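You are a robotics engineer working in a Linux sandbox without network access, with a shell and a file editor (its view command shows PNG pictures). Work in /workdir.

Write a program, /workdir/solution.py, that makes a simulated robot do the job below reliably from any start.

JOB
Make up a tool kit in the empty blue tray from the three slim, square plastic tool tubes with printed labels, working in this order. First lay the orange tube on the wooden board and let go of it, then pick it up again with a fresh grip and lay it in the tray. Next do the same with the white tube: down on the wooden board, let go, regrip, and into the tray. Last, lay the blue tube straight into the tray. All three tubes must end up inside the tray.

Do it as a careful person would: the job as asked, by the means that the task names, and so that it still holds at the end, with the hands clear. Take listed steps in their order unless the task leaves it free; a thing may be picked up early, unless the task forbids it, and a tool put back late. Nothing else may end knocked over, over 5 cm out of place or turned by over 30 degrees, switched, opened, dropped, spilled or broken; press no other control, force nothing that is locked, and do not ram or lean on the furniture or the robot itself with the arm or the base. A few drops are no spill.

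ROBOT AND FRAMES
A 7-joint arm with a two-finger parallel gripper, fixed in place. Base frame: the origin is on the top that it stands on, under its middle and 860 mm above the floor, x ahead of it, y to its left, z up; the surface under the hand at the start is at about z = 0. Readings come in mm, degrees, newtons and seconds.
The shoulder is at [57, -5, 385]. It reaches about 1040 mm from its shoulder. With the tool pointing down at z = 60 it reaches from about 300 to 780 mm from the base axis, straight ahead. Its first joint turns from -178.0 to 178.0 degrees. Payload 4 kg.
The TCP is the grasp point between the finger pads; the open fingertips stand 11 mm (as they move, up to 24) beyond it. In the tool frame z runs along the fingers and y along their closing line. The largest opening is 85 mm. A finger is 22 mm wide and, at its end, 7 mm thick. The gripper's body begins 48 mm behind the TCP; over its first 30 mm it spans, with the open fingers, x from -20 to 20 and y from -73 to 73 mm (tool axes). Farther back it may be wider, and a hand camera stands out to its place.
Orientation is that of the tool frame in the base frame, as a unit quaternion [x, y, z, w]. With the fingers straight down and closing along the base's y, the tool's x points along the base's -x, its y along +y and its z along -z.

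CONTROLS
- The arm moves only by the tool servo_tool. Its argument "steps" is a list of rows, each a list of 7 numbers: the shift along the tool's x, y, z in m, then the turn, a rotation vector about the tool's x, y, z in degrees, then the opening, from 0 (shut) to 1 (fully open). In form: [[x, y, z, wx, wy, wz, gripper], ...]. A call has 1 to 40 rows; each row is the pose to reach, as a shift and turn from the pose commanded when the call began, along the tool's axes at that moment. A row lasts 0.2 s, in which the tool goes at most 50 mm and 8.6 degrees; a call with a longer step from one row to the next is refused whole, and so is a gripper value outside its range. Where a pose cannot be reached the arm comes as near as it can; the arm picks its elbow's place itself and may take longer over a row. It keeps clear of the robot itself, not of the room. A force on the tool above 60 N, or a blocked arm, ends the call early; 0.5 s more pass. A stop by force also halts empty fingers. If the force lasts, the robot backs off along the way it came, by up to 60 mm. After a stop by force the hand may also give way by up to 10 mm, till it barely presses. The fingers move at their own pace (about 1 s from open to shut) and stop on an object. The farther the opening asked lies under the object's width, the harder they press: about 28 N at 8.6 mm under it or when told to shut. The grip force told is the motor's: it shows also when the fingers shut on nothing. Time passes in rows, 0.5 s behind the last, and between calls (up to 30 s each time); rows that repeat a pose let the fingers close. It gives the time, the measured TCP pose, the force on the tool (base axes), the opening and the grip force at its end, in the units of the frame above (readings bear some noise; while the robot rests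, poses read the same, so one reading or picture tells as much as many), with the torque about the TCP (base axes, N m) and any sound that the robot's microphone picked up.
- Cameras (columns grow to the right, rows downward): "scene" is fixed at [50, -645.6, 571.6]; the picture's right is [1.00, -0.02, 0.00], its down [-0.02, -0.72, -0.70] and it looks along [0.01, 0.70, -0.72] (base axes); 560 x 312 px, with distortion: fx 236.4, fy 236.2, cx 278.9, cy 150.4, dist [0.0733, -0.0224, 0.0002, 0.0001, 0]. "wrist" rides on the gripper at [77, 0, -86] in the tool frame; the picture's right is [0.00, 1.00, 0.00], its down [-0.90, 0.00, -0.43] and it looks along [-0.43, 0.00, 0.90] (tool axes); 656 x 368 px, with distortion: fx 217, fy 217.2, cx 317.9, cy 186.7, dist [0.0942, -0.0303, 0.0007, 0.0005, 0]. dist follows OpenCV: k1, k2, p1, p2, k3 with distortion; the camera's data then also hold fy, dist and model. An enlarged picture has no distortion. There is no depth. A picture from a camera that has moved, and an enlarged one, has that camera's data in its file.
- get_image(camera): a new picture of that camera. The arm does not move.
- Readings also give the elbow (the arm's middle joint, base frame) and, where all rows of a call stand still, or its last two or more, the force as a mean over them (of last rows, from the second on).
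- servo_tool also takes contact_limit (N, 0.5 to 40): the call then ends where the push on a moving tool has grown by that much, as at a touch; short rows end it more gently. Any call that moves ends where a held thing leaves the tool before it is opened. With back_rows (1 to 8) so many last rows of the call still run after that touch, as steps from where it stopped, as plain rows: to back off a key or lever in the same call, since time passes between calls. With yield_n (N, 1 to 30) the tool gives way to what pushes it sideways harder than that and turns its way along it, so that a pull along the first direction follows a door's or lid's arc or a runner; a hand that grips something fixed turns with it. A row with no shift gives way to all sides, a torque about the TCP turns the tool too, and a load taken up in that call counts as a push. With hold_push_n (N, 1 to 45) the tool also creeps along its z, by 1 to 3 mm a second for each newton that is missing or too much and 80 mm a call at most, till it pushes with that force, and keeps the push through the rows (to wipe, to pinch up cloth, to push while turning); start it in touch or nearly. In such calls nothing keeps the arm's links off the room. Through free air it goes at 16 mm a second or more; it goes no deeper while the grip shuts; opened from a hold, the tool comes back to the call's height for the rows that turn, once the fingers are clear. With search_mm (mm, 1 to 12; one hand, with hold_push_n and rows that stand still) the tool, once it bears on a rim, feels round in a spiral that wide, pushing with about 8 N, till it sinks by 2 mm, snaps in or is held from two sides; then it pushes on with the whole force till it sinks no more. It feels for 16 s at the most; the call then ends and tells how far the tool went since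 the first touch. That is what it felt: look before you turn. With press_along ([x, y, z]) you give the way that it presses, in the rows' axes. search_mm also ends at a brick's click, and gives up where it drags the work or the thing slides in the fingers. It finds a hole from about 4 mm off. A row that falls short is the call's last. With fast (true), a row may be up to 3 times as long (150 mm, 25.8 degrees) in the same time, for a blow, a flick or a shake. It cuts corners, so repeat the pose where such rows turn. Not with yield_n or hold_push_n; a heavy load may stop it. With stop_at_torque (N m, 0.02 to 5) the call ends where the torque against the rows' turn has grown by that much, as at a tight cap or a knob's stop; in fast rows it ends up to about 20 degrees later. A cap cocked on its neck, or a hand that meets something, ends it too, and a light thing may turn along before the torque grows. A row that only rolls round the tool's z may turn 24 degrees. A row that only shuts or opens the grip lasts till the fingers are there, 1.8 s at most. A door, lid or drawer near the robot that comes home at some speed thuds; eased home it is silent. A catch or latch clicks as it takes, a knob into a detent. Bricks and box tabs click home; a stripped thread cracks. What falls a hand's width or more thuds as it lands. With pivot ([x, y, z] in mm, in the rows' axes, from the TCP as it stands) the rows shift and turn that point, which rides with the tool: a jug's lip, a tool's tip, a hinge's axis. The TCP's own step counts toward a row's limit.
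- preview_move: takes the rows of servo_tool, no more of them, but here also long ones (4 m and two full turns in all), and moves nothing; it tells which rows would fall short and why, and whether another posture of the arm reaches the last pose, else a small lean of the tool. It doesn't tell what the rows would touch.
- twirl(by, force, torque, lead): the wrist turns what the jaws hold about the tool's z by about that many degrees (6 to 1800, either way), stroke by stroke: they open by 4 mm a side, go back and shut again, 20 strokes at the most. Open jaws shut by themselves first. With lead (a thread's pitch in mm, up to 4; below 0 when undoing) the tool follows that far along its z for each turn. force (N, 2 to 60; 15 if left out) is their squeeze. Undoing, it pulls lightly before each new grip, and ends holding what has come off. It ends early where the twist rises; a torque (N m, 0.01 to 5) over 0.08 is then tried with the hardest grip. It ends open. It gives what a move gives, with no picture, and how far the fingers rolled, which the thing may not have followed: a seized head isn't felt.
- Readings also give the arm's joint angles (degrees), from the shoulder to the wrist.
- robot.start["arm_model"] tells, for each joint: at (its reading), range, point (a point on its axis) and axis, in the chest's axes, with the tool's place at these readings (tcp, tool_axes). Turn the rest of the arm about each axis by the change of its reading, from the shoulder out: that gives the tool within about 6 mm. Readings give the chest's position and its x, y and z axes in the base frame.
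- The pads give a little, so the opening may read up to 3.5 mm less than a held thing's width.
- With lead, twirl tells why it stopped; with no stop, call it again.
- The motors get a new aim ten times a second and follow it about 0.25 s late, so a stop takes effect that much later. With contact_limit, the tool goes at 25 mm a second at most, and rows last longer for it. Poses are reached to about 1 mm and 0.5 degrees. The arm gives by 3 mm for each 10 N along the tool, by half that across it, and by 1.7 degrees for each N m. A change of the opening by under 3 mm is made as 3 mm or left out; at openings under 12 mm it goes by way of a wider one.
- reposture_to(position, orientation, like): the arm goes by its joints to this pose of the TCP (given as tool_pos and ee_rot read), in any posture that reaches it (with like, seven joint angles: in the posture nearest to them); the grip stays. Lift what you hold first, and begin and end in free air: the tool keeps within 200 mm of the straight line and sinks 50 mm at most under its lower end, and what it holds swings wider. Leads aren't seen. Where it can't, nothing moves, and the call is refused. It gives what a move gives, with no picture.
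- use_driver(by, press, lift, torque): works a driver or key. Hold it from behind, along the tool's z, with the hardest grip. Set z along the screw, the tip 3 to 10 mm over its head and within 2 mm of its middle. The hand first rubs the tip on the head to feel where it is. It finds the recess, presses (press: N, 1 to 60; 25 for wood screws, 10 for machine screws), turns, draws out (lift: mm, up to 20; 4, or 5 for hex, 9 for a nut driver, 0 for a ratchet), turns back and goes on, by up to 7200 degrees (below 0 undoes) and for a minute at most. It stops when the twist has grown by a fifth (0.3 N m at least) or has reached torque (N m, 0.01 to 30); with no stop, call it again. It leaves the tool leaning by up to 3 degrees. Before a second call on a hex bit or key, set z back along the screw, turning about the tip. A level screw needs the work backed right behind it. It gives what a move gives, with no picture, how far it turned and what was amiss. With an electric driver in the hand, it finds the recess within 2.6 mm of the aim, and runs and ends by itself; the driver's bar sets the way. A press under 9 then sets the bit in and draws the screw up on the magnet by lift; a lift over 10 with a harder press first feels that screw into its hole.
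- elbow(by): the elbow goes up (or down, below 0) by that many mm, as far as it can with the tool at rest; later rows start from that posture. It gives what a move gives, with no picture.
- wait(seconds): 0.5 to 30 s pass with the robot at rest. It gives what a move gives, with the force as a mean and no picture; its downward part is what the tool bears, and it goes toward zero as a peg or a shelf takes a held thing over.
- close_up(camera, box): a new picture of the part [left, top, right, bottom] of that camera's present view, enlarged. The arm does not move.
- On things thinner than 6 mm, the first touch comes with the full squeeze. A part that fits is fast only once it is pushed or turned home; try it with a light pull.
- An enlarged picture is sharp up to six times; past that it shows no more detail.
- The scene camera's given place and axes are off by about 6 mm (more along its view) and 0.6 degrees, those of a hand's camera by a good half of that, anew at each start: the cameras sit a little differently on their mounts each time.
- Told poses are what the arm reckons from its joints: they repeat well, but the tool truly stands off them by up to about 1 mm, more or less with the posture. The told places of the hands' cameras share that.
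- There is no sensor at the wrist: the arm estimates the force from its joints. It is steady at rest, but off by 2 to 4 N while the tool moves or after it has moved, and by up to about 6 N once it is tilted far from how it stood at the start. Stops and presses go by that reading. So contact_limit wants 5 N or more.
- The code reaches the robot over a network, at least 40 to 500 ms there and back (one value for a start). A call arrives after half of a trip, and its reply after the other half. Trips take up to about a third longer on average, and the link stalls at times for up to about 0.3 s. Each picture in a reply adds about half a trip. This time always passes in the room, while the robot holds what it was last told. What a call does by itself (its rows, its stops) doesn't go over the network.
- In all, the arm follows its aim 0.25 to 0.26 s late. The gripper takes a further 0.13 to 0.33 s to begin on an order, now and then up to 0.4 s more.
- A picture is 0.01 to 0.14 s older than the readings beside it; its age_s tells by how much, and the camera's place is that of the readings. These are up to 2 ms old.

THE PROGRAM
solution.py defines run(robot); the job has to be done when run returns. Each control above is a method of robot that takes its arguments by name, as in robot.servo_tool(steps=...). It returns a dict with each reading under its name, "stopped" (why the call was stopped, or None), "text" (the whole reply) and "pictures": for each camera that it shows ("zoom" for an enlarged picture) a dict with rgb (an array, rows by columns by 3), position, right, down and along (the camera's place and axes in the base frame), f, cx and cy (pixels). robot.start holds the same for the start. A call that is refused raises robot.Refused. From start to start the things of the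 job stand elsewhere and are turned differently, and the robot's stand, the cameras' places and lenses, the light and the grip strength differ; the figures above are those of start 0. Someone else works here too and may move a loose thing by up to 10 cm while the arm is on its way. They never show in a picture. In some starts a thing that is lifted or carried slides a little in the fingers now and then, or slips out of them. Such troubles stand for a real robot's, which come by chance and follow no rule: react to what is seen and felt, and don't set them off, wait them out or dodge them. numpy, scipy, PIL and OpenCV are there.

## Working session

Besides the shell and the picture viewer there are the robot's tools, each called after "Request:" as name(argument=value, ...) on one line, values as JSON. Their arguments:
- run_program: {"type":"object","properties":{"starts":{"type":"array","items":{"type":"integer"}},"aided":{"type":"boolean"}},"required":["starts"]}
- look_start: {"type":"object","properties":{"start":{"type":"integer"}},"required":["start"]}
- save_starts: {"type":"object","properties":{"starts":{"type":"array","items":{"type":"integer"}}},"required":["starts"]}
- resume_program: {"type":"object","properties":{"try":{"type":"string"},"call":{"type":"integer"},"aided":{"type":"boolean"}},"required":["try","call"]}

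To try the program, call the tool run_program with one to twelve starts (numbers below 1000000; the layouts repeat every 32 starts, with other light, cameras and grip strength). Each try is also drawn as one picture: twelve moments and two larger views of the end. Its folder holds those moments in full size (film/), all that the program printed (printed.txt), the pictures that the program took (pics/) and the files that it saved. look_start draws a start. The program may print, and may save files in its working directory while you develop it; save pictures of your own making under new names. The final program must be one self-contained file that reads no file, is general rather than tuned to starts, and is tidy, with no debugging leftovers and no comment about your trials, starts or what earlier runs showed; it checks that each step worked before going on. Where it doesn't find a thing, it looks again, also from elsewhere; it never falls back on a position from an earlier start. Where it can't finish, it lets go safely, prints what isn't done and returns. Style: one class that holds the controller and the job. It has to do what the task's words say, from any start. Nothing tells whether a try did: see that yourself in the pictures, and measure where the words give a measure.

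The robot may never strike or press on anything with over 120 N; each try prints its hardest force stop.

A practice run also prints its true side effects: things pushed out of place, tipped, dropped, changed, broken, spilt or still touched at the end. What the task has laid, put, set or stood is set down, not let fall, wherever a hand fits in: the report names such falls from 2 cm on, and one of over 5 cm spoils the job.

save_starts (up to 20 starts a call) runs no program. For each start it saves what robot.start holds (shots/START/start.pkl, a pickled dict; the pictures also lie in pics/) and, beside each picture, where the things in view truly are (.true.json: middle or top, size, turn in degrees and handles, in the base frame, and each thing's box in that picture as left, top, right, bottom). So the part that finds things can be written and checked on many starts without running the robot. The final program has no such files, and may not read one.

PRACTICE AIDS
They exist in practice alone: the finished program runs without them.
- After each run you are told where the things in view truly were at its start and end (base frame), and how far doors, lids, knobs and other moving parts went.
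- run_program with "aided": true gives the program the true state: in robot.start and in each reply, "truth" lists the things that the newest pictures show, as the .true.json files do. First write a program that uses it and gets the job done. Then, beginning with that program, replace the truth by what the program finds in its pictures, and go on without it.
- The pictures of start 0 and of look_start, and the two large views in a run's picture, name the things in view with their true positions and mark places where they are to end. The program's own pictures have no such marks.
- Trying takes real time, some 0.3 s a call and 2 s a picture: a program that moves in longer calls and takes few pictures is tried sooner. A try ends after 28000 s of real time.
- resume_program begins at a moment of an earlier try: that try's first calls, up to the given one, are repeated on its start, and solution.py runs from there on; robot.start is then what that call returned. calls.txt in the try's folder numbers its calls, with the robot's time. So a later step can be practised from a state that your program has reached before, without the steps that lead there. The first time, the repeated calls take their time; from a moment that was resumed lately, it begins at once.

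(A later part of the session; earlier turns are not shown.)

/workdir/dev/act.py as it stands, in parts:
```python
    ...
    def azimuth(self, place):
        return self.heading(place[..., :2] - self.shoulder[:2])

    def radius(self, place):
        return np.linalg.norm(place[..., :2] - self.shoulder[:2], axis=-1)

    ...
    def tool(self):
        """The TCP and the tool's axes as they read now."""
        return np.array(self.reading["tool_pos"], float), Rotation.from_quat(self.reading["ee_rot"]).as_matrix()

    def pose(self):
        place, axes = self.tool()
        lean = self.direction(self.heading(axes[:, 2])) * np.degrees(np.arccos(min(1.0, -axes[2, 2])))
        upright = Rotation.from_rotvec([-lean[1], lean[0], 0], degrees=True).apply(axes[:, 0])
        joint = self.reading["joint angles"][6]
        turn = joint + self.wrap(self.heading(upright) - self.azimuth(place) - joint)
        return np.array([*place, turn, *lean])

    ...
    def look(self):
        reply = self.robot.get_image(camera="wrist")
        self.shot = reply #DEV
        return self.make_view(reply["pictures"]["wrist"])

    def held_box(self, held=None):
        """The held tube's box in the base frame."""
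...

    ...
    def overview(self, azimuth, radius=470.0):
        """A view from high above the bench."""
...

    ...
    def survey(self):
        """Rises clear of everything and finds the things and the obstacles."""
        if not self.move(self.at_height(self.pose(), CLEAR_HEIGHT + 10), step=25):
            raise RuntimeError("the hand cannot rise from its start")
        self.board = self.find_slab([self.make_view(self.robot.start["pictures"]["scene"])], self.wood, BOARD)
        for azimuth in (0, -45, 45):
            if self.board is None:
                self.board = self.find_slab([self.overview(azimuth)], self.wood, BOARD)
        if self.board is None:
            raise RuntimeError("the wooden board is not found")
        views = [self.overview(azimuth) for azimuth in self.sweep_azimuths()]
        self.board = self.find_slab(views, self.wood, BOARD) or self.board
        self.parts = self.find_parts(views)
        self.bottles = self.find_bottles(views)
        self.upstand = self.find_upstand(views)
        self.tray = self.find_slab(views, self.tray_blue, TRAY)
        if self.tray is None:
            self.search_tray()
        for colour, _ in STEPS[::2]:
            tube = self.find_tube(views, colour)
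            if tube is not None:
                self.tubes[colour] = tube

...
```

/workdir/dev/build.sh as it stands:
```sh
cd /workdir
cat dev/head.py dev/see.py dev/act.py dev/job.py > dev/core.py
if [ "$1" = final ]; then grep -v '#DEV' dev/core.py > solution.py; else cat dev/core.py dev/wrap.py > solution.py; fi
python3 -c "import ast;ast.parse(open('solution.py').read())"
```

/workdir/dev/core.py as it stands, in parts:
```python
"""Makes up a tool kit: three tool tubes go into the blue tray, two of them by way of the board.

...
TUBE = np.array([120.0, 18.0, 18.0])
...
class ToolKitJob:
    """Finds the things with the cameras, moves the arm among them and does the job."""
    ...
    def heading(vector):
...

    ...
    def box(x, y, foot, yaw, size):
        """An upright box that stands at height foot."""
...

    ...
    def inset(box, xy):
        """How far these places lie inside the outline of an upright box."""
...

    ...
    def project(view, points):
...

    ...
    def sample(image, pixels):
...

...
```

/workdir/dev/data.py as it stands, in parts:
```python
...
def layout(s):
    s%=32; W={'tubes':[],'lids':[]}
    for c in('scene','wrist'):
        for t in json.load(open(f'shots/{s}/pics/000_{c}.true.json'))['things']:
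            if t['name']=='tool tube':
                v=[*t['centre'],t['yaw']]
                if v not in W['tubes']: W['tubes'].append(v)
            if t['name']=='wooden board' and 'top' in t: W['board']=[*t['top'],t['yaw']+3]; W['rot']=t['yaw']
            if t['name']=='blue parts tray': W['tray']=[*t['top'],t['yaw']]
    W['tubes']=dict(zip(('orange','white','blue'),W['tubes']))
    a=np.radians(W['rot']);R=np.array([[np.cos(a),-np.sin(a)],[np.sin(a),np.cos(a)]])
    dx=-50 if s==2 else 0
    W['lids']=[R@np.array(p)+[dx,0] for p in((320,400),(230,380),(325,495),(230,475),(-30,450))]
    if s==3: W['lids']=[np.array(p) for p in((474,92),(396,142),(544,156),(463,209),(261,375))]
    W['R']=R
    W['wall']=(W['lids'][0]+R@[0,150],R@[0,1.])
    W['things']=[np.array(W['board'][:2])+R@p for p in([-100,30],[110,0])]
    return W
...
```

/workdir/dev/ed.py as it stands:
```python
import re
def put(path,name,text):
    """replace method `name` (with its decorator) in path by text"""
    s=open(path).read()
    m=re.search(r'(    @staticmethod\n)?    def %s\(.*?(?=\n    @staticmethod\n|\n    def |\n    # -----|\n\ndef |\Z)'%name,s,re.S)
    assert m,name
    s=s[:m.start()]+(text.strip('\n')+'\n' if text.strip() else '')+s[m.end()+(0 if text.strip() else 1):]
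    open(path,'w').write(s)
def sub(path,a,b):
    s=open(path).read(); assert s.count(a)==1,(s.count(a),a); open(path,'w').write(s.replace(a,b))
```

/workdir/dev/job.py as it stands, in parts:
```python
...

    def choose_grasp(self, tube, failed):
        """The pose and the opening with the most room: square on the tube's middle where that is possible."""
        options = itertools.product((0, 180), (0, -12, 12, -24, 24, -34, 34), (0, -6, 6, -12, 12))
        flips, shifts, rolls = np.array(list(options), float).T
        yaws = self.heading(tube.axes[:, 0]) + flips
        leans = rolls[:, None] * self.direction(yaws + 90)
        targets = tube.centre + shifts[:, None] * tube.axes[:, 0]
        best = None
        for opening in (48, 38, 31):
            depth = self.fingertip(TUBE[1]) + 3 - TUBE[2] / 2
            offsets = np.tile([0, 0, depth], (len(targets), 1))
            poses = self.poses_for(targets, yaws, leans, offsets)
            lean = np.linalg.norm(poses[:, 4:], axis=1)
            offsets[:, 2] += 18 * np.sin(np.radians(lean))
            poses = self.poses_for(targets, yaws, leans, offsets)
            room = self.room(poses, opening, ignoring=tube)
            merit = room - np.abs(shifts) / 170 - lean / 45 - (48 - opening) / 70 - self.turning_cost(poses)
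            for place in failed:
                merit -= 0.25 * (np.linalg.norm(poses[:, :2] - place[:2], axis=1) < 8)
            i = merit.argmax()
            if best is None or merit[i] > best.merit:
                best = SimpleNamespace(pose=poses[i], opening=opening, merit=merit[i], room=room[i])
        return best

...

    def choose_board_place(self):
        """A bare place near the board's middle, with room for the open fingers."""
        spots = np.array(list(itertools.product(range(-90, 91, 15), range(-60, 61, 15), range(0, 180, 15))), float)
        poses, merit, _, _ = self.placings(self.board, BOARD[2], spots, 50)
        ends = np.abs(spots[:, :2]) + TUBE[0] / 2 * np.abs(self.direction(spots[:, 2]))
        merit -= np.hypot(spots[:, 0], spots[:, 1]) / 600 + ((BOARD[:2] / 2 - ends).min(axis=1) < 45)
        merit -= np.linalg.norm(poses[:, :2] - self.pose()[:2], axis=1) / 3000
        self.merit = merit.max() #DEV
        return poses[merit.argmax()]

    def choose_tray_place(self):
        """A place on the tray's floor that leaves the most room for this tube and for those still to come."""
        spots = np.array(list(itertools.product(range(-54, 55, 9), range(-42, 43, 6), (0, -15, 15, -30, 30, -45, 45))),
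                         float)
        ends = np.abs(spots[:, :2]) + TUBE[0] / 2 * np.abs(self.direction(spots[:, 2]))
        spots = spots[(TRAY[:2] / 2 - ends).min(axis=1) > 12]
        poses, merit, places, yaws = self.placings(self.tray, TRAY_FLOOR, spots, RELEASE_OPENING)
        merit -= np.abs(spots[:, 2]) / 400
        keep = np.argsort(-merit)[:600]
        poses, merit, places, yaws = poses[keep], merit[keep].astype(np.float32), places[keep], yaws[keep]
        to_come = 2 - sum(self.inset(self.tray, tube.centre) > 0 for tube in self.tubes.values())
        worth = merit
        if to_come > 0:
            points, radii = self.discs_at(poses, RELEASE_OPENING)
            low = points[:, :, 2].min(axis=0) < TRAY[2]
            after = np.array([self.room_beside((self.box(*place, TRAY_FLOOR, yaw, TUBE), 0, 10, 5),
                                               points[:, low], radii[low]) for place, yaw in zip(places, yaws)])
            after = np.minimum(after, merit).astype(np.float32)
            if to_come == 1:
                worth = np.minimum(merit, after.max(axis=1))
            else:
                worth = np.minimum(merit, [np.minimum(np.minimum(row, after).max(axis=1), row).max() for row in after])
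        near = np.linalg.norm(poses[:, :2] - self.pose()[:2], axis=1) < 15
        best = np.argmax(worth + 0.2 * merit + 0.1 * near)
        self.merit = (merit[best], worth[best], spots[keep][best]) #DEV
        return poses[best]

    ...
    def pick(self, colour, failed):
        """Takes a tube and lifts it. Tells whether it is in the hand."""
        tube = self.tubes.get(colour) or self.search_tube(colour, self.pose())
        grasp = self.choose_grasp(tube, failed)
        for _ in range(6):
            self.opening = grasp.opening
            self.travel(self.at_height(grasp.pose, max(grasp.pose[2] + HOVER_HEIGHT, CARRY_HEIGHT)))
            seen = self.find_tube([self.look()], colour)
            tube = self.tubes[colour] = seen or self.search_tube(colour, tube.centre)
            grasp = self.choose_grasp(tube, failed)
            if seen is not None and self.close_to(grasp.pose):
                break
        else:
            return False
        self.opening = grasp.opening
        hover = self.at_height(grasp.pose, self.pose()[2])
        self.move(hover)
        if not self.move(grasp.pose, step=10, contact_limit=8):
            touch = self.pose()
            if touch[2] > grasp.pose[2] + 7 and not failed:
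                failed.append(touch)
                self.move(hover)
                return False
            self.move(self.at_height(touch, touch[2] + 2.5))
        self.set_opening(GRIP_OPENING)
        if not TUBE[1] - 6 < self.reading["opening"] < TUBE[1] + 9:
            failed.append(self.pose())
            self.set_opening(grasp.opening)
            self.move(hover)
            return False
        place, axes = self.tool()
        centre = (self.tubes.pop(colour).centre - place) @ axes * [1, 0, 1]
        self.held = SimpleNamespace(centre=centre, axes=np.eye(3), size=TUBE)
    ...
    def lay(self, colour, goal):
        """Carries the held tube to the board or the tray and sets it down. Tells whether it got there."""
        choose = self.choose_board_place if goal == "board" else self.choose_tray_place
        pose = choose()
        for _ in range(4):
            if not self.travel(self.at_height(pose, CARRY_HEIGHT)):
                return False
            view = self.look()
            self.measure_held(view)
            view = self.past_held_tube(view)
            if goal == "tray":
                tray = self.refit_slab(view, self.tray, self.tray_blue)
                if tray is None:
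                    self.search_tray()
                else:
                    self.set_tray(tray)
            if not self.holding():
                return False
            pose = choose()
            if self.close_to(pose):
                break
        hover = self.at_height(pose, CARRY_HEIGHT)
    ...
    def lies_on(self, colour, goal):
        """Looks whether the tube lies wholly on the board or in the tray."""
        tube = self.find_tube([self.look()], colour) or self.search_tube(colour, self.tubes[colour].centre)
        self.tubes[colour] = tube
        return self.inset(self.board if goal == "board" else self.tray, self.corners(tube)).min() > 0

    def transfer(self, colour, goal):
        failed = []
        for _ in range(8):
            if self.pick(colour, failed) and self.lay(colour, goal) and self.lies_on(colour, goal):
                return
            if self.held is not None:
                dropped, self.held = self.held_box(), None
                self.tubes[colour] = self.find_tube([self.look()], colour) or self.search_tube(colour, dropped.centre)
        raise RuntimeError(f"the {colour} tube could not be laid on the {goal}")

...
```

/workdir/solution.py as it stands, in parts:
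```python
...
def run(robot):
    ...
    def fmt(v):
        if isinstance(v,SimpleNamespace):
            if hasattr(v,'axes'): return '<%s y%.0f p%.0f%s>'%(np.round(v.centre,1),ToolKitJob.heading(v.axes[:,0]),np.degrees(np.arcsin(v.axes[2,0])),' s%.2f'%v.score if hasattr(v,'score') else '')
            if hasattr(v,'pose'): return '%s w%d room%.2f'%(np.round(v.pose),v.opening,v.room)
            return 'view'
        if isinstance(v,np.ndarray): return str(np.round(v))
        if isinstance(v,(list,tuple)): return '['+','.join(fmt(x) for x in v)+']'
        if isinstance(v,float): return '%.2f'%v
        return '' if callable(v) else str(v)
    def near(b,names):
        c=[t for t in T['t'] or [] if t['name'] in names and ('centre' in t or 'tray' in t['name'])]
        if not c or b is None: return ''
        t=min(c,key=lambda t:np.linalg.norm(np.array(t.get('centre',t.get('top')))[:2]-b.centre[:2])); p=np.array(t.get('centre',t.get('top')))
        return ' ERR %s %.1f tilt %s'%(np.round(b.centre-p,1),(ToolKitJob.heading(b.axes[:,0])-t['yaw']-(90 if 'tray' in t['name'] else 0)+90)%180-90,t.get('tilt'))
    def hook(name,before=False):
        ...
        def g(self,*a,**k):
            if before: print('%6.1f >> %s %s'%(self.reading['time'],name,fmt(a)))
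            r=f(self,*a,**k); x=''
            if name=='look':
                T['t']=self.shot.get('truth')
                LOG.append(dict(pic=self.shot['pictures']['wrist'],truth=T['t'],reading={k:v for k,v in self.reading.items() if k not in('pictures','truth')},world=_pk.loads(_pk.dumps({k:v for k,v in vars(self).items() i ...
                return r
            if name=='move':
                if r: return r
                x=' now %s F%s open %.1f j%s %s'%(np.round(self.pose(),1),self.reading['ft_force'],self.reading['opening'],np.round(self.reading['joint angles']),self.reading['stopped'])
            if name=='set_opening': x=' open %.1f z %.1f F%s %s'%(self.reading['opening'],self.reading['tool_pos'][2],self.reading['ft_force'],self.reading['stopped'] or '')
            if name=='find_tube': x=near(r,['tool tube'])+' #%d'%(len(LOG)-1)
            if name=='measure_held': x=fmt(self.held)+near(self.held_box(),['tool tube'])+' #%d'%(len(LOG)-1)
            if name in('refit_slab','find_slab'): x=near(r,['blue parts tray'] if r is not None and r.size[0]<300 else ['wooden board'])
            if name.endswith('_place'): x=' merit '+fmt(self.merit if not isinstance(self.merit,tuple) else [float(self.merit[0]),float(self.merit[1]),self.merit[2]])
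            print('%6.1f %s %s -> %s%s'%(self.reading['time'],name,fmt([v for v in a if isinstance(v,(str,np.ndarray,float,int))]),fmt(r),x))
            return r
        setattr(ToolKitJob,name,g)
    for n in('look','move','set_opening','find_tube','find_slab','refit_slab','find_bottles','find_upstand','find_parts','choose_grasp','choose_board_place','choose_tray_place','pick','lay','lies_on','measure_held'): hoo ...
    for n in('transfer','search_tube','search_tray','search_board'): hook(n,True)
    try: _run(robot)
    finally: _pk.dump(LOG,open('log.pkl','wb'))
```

View /workdir/dev/v.png

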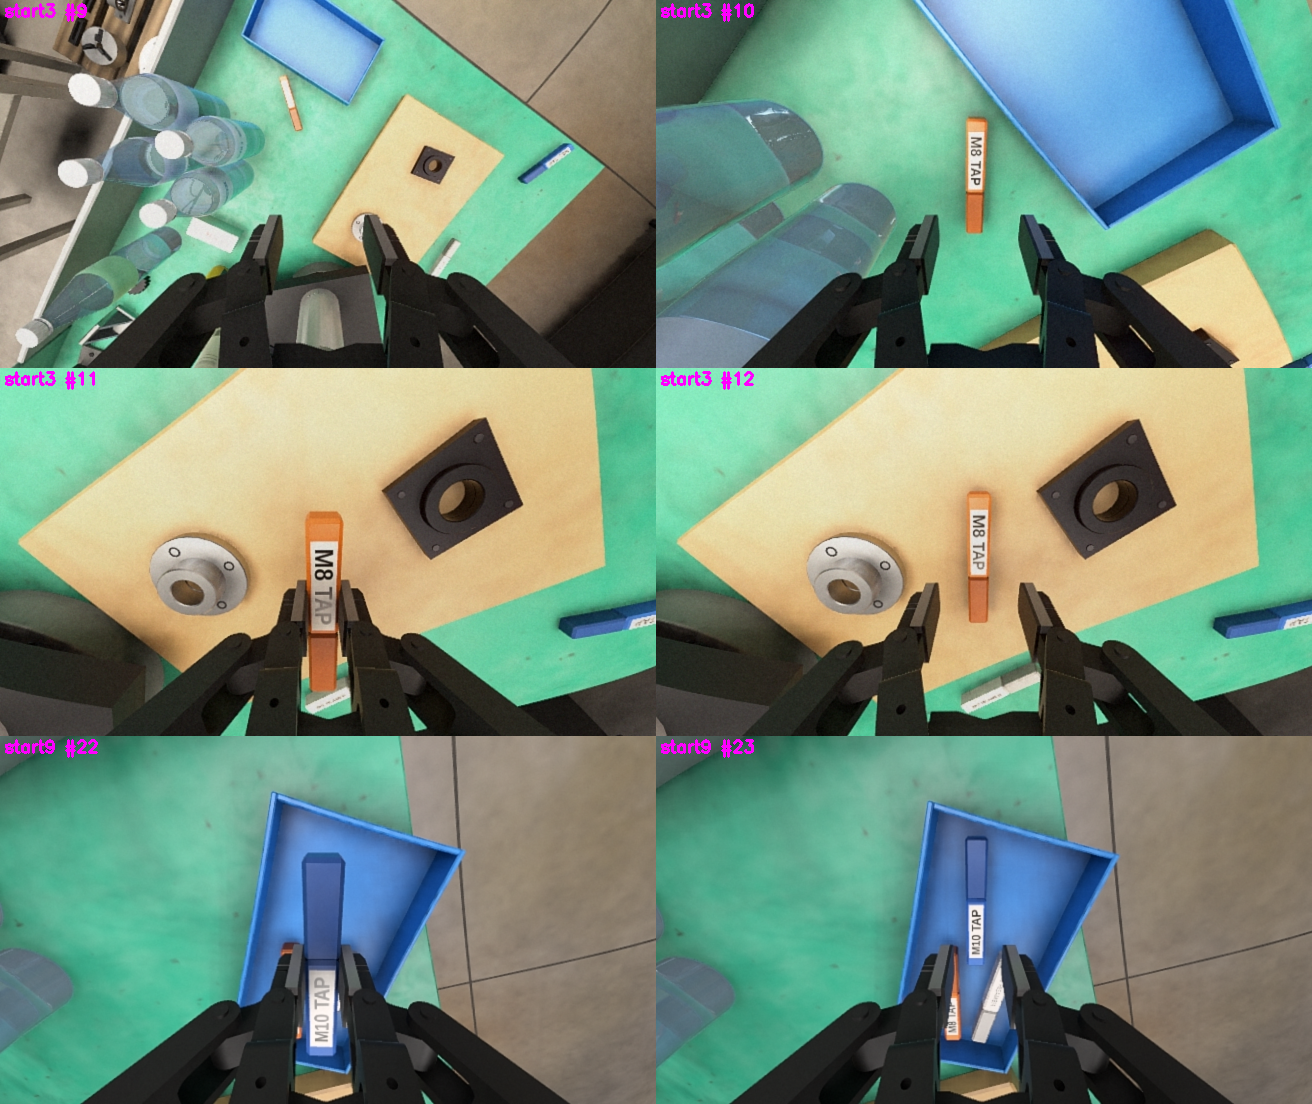

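```bash
cd /workdir && cat > dev/wrap.py <<'E'


import pickle as _pk, traceback as _tb, time as _time
np.set_printoptions(suppress=True,linewidth=200)
_run = run
FALLBACK=True
EXTRA=True
def run(robot):
    LOG=[]; T={'t':robot.start.get('truth')}; F=open('log.txt','w'); NOTE=[]
    def out(s,note=False):
        F.write(s+'\n'); F.flush()
        if note: NOTE.append(s[:110])
    def fmt(v):
        if isinstance(v,SimpleNamespace):
            if hasattr(v,'axes'): return '<%s y%.0f p%.0f%s>'%(np.round(v.centre,1),ToolKitJob.heading(v.axes[:,0]),np.degrees(np.arcsin(v.axes[2,0])),' s%.2f'%v.score if hasattr(v,'score') else '')
            if hasattr(v,'pose'): return '%s w%d room%.2f'%(np.round(v.pose),v.opening,v.room)
            return 'view'
        if isinstance(v,np.ndarray): return str(np.round(v))
        if isinstance(v,(list,tuple)): return '['+','.join(fmt(x) for x in v)+']'
        if isinstance(v,float): return '%.2f'%v
        return '' if callable(v) else str(v)
    def near(b,names):
        c=[t for t in T['t'] or [] if t['name'] in names and ('centre' in t or 'tray' in t['name'])]
        if not c or b is None: return ''
        t=min(c,key=lambda t:np.linalg.norm(np.array(t.get('centre',t.get('top')))[:2]-b.centre[:2])); p=np.array(t.get('centre',t.get('top')))
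        return ' ERR %s %.1f tilt %s'%(np.round(b.centre-p,1),(ToolKitJob.heading(b.axes[:,0])-t['yaw']-(90 if 'tray' in t['name'] else 0)+90)%180-90,t.get('tilt'))
    def true_tube(self,view,colour):
        for t in T['t'] or []:
            if t['name']!='tool tube': continue
            b=self.box(*t['centre'][:2],t['centre'][2]-9,t['yaw'],TUBE)
            px=self.project(view,b.centre+np.linspace(-55,55,23)[:,None]*b.axes[:,0]+[0,0,7])
            if self.sample(view.free,px).mean()<0.8: continue
            c=self.sample(view.rgb,px); d=np.sort((c[:,0]-c[:,2])/(c.max(1)+1e-3))
            k='orange' if d[-6]>0.3 else 'blue' if d[5]<-0.28 else 'white'
            if k==colour: return b
    def inhand(self):
        c=[np.array(t['centre']) for t in self.reading.get('truth') or [] if t['name']=='tool tube']
        if not c: return ''
        p,a=self.tool(); ts=[t for t in self.reading['truth'] if t['name']=='tool tube']; t=min(ts,key=lambda t:np.linalg.norm(t['centre']-p))
        return ' inhand %s tilt %s'%(np.round((t['centre']-p)@a,1),t.get('tilt'))
    def hook(name,before=False):
        f=getattr(ToolKitJob,name,None)
        if f is None: return
        def g(self,*a,**k):
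            if before: out('%6.1f >> %s %s'%(self.reading['time'],name,fmt(a)),name!='transfer')
            r=f(self,*a,**k); x=''; note=False
            if name=='look':
                T['t']=self.shot.get('truth')
                LOG.append(dict(pic=self.shot['pictures']['wrist'],truth=T['t'],reading={k:v for k,v in self.reading.items() if k not in('pictures','truth')},world=_pk.loads(_pk.dumps({k:v for k,v in vars(self).items() if k not in('robot','reading','shot')})),by=[s.name for s in _tb.extract_stack()[:-1] if s.name!='g'][-2:]))
                return r
            if name=='move':
                if r and self.held is None: return r
                x=' now %s F%s open %.1f g%.0f %s'%(np.round(self.pose(),1),self.reading['ft_force'],self.reading['opening'],self.reading['grip_force'],(self.reading['stopped'] or '')[:70])+(inhand(self) if self.held is not None else '')+(' SOUND %s'%self.reading['sound'] if self.reading.get('sound') else '')
                if not r and 'contact_limit' not in k: x+=' j%s TEXT %s'%(np.round(self.reading['joint angles']),self.reading['text'].replace('\n',' | ')[:600]); note=True
            if name=='set_opening': x=' open %.1f z %.1f F%s %s'%(self.reading['opening'],self.reading['tool_pos'][2],self.reading['ft_force'],self.reading['stopped'] or '')
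            if name=='find_tube':
                x=near(r,['tool tube'])+' #%d'%(len(LOG)-1)
                if FALLBACK and len(a[0])==1:
                    b=true_tube(self,a[0][0],a[1])
                    if b is not None and (r is None or np.linalg.norm((r.centre-b.centre)[:2])>12): x+=' MISS '+fmt(b); r=b; note=True
            if name=='measure_held': x=fmt(self.held)+(near(self.held_box(),['tool tube']) if self.held is not None else '')+' #%d'%(len(LOG)-1)
            if name in('refit_slab','find_slab'): x=near(r,['blue parts tray'] if r is not None and r.size[0]<300 else ['wooden board'])
            if name.endswith('_place'): x=' merit '+fmt(self.merit if not isinstance(self.merit,tuple) else [float(self.merit[0]),float(self.merit[1]),self.merit[2]])
            if name in('pick','lay','lies_on') and not r: note=True
            out('%6.1f %s %s -> %s%s'%(self.reading['time'],name,fmt([v for v in a if isinstance(v,(str,np.ndarray,float,int))]),fmt(r),x),note)
            if name=='transfer' and EXTRA and T['t'] and (a[0],a[1]) in(('orange','board'),('white','board'),('blue','tray')):
                c=self.tubes[a[0]].centre; self.overview(self.azimuth(c),np.clip(self.radius(c)-60,330,560))
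            return r
        setattr(ToolKitJob,name,g)
    for n in('look','move','set_opening','find_tube','find_slab','refit_slab','find_bottles','find_upstand','find_parts','choose_grasp','choose_board_place','choose_tray_place','pick','lay','lies_on','measure_held'): hook(n)
    for n in('transfer','search_tube','search_tray','search_board'): hook(n,True)
    try: _run(robot)
    except Exception as e: out(_tb.format_exc()); NOTE.append('EXC '+repr(e))
    finally: _pk.dump(LOG,open('log.pkl','wb')); print('\n'.join(NOTE[:4]+['..%d'%len(NOTE)]+NOTE[4:][-1:]))
E
python3 - <<'E'
import sys; sys.path.insert(0,'dev')
from ed import *
sub('dev/job.py','''        self.tubes[colour] = tube
        return self.inset(''','''        self.tubes[colour] = tube
        return self.inset(''')
E
sh dev/build.sh; head -c 1500 runs/008_start9/calls.txt; python3 - <<'E'
import pickle
L=pickle.load(open('/workdir/runs/008_start9/log.pkl','rb'))
print(L[8]['reading']); print([t for t in L[8]['truth'] if t['name']=='tool tube'][0])
E
```

```text
1 1.8 s servo_tool
2 3.4 s servo_tool
3 7.8 s servo_tool
4 12.3 s servo_tool
5 13.4 s servo_tool
6 13.6 s get_image
7 16.2 s servo_tool
8 17.3 s servo_tool
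9 17.5 s get_image
10 20.1 s servo_tool
11 20.4 s get_image
12 22.8 s servo_tool
13 23.0 s get_image
14 25.2 s servo_tool
15 25.4 s get_image
16 27.6 s servo_tool
17 27.8 s get_image
18 29.2 s servo_tool
19 30.3 s servo_tool
20 31.6 s servo_tool
21 32.7 s servo_tool
22 32.9 s get_image
23 40.1 s servo_tool
24 43.2 s servo_tool
25 43.4 s get_image
26 44.7 s servo_tool
27 49.6 s servo_tool
28 51.6 s servo_tool
29 53.1 s servo_tool
30 55.2 s servo_tool
31 58.8 s servo_tool
32 59.0 s get_image
33 60.4 s servo_tool
34 64.1 s servo_tool
35 66.0 s servo_tool
36 68.0 s servo_tool
37 68.2 s get_image
38 69.6 s servo_tool
39 69.8 s get_image
40 71.3 s servo_tool
41 76.1 s servo_tool
42 78.0 s servo_tool
43 79.3 s servo_tool
44 81.6 s servo_tool
45 85.9 s servo_tool
46 86.1 s get_image
47 87.7 s servo_tool
48 92.6 s servo_tool
49 94.2 s servo_tool
50 96.5 s servo_tool
51 96.8 s get_image
52 101.5 s servo_tool
53 101.7 s get_image
54 103.1 s servo_tool
55 107.8 s servo_tool
56 109.9 s servo_tool
57 111.2 s servo_tool
58 113.3 s servo_tool
59 117.5 s servo_tool
60 117.6 s get_image
61 119.1 s servo_tool
62 122.8 s servo_tool
63 124.8 s servo_tool
64 126.9 s servo_tool
65 127.1 s get_image
66 128.5 s servo_tool
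67 128.7 s get_image
68 130.2 s servo_tool
69 135.0 s servo_tool
70 137.1 s servo_tool
71 138.3 s servo_tool
72 140.7 s servo_t{'stopped': None, 'text': "time: 58.8\ntool_pos: [391.6, -27.6, 119.3]\nee_rot: [0.779, 0.628, 0.001, 0.001]\nft_force: [1.2, 2.8, -2.0]\ntorque: [-0.43, 0.1, 0.04]\nopening: 18.0\ngrip_force: 22.6\njoint angles: [-31.5, 41.8, -37.1, 127.3, 56.3, 28.9, 27.2]\nelbow: [293.0, -151.0, 700.9]\njoints allow a turn about the tool's z of: [330.0, -170.0]\nchest position: [-0.0, -0.1, 385.0]\nchest axes: [[1.0, 0.0, 0.0], [0.0, 1.0, 0.0], [0.0, 0.0, 1.0]]", 'time': 58.8, 'tool_pos': [391.6, -27.6, 119.3], 'ee_rot': [0.779, 0.628, 0.001, 0.001], 'ft_force': [1.2, 2.8, -2.0], 'torque': [-0.43, 0.1, 0.04], 'opening': 18.0, 'grip_force': 22.6, 'joint angles': [-31.5, 41.8, -37.1, 127.3, 56.3, 28.9, 27.2], 'elbow': [293.0, -151.0, 700.9], "joints allow a turn about the tool's z of": [330.0, -170.0], 'chest position': [-0.0, -0.1, 385.0], 'chest axes': [[1.0, 0.0, 0.0], [0.0, 1.0, 0.0], [0.0, 0.0, 1.0]]}
{'name': 'tool tube', 'centre': [398.0, 3.0, 102.0], 'size': [120.0, 18.0, 18.0], 'yaw': 77.0, 'tilt': 0, 'foot_top_z': [93.0, 111.0]}
```

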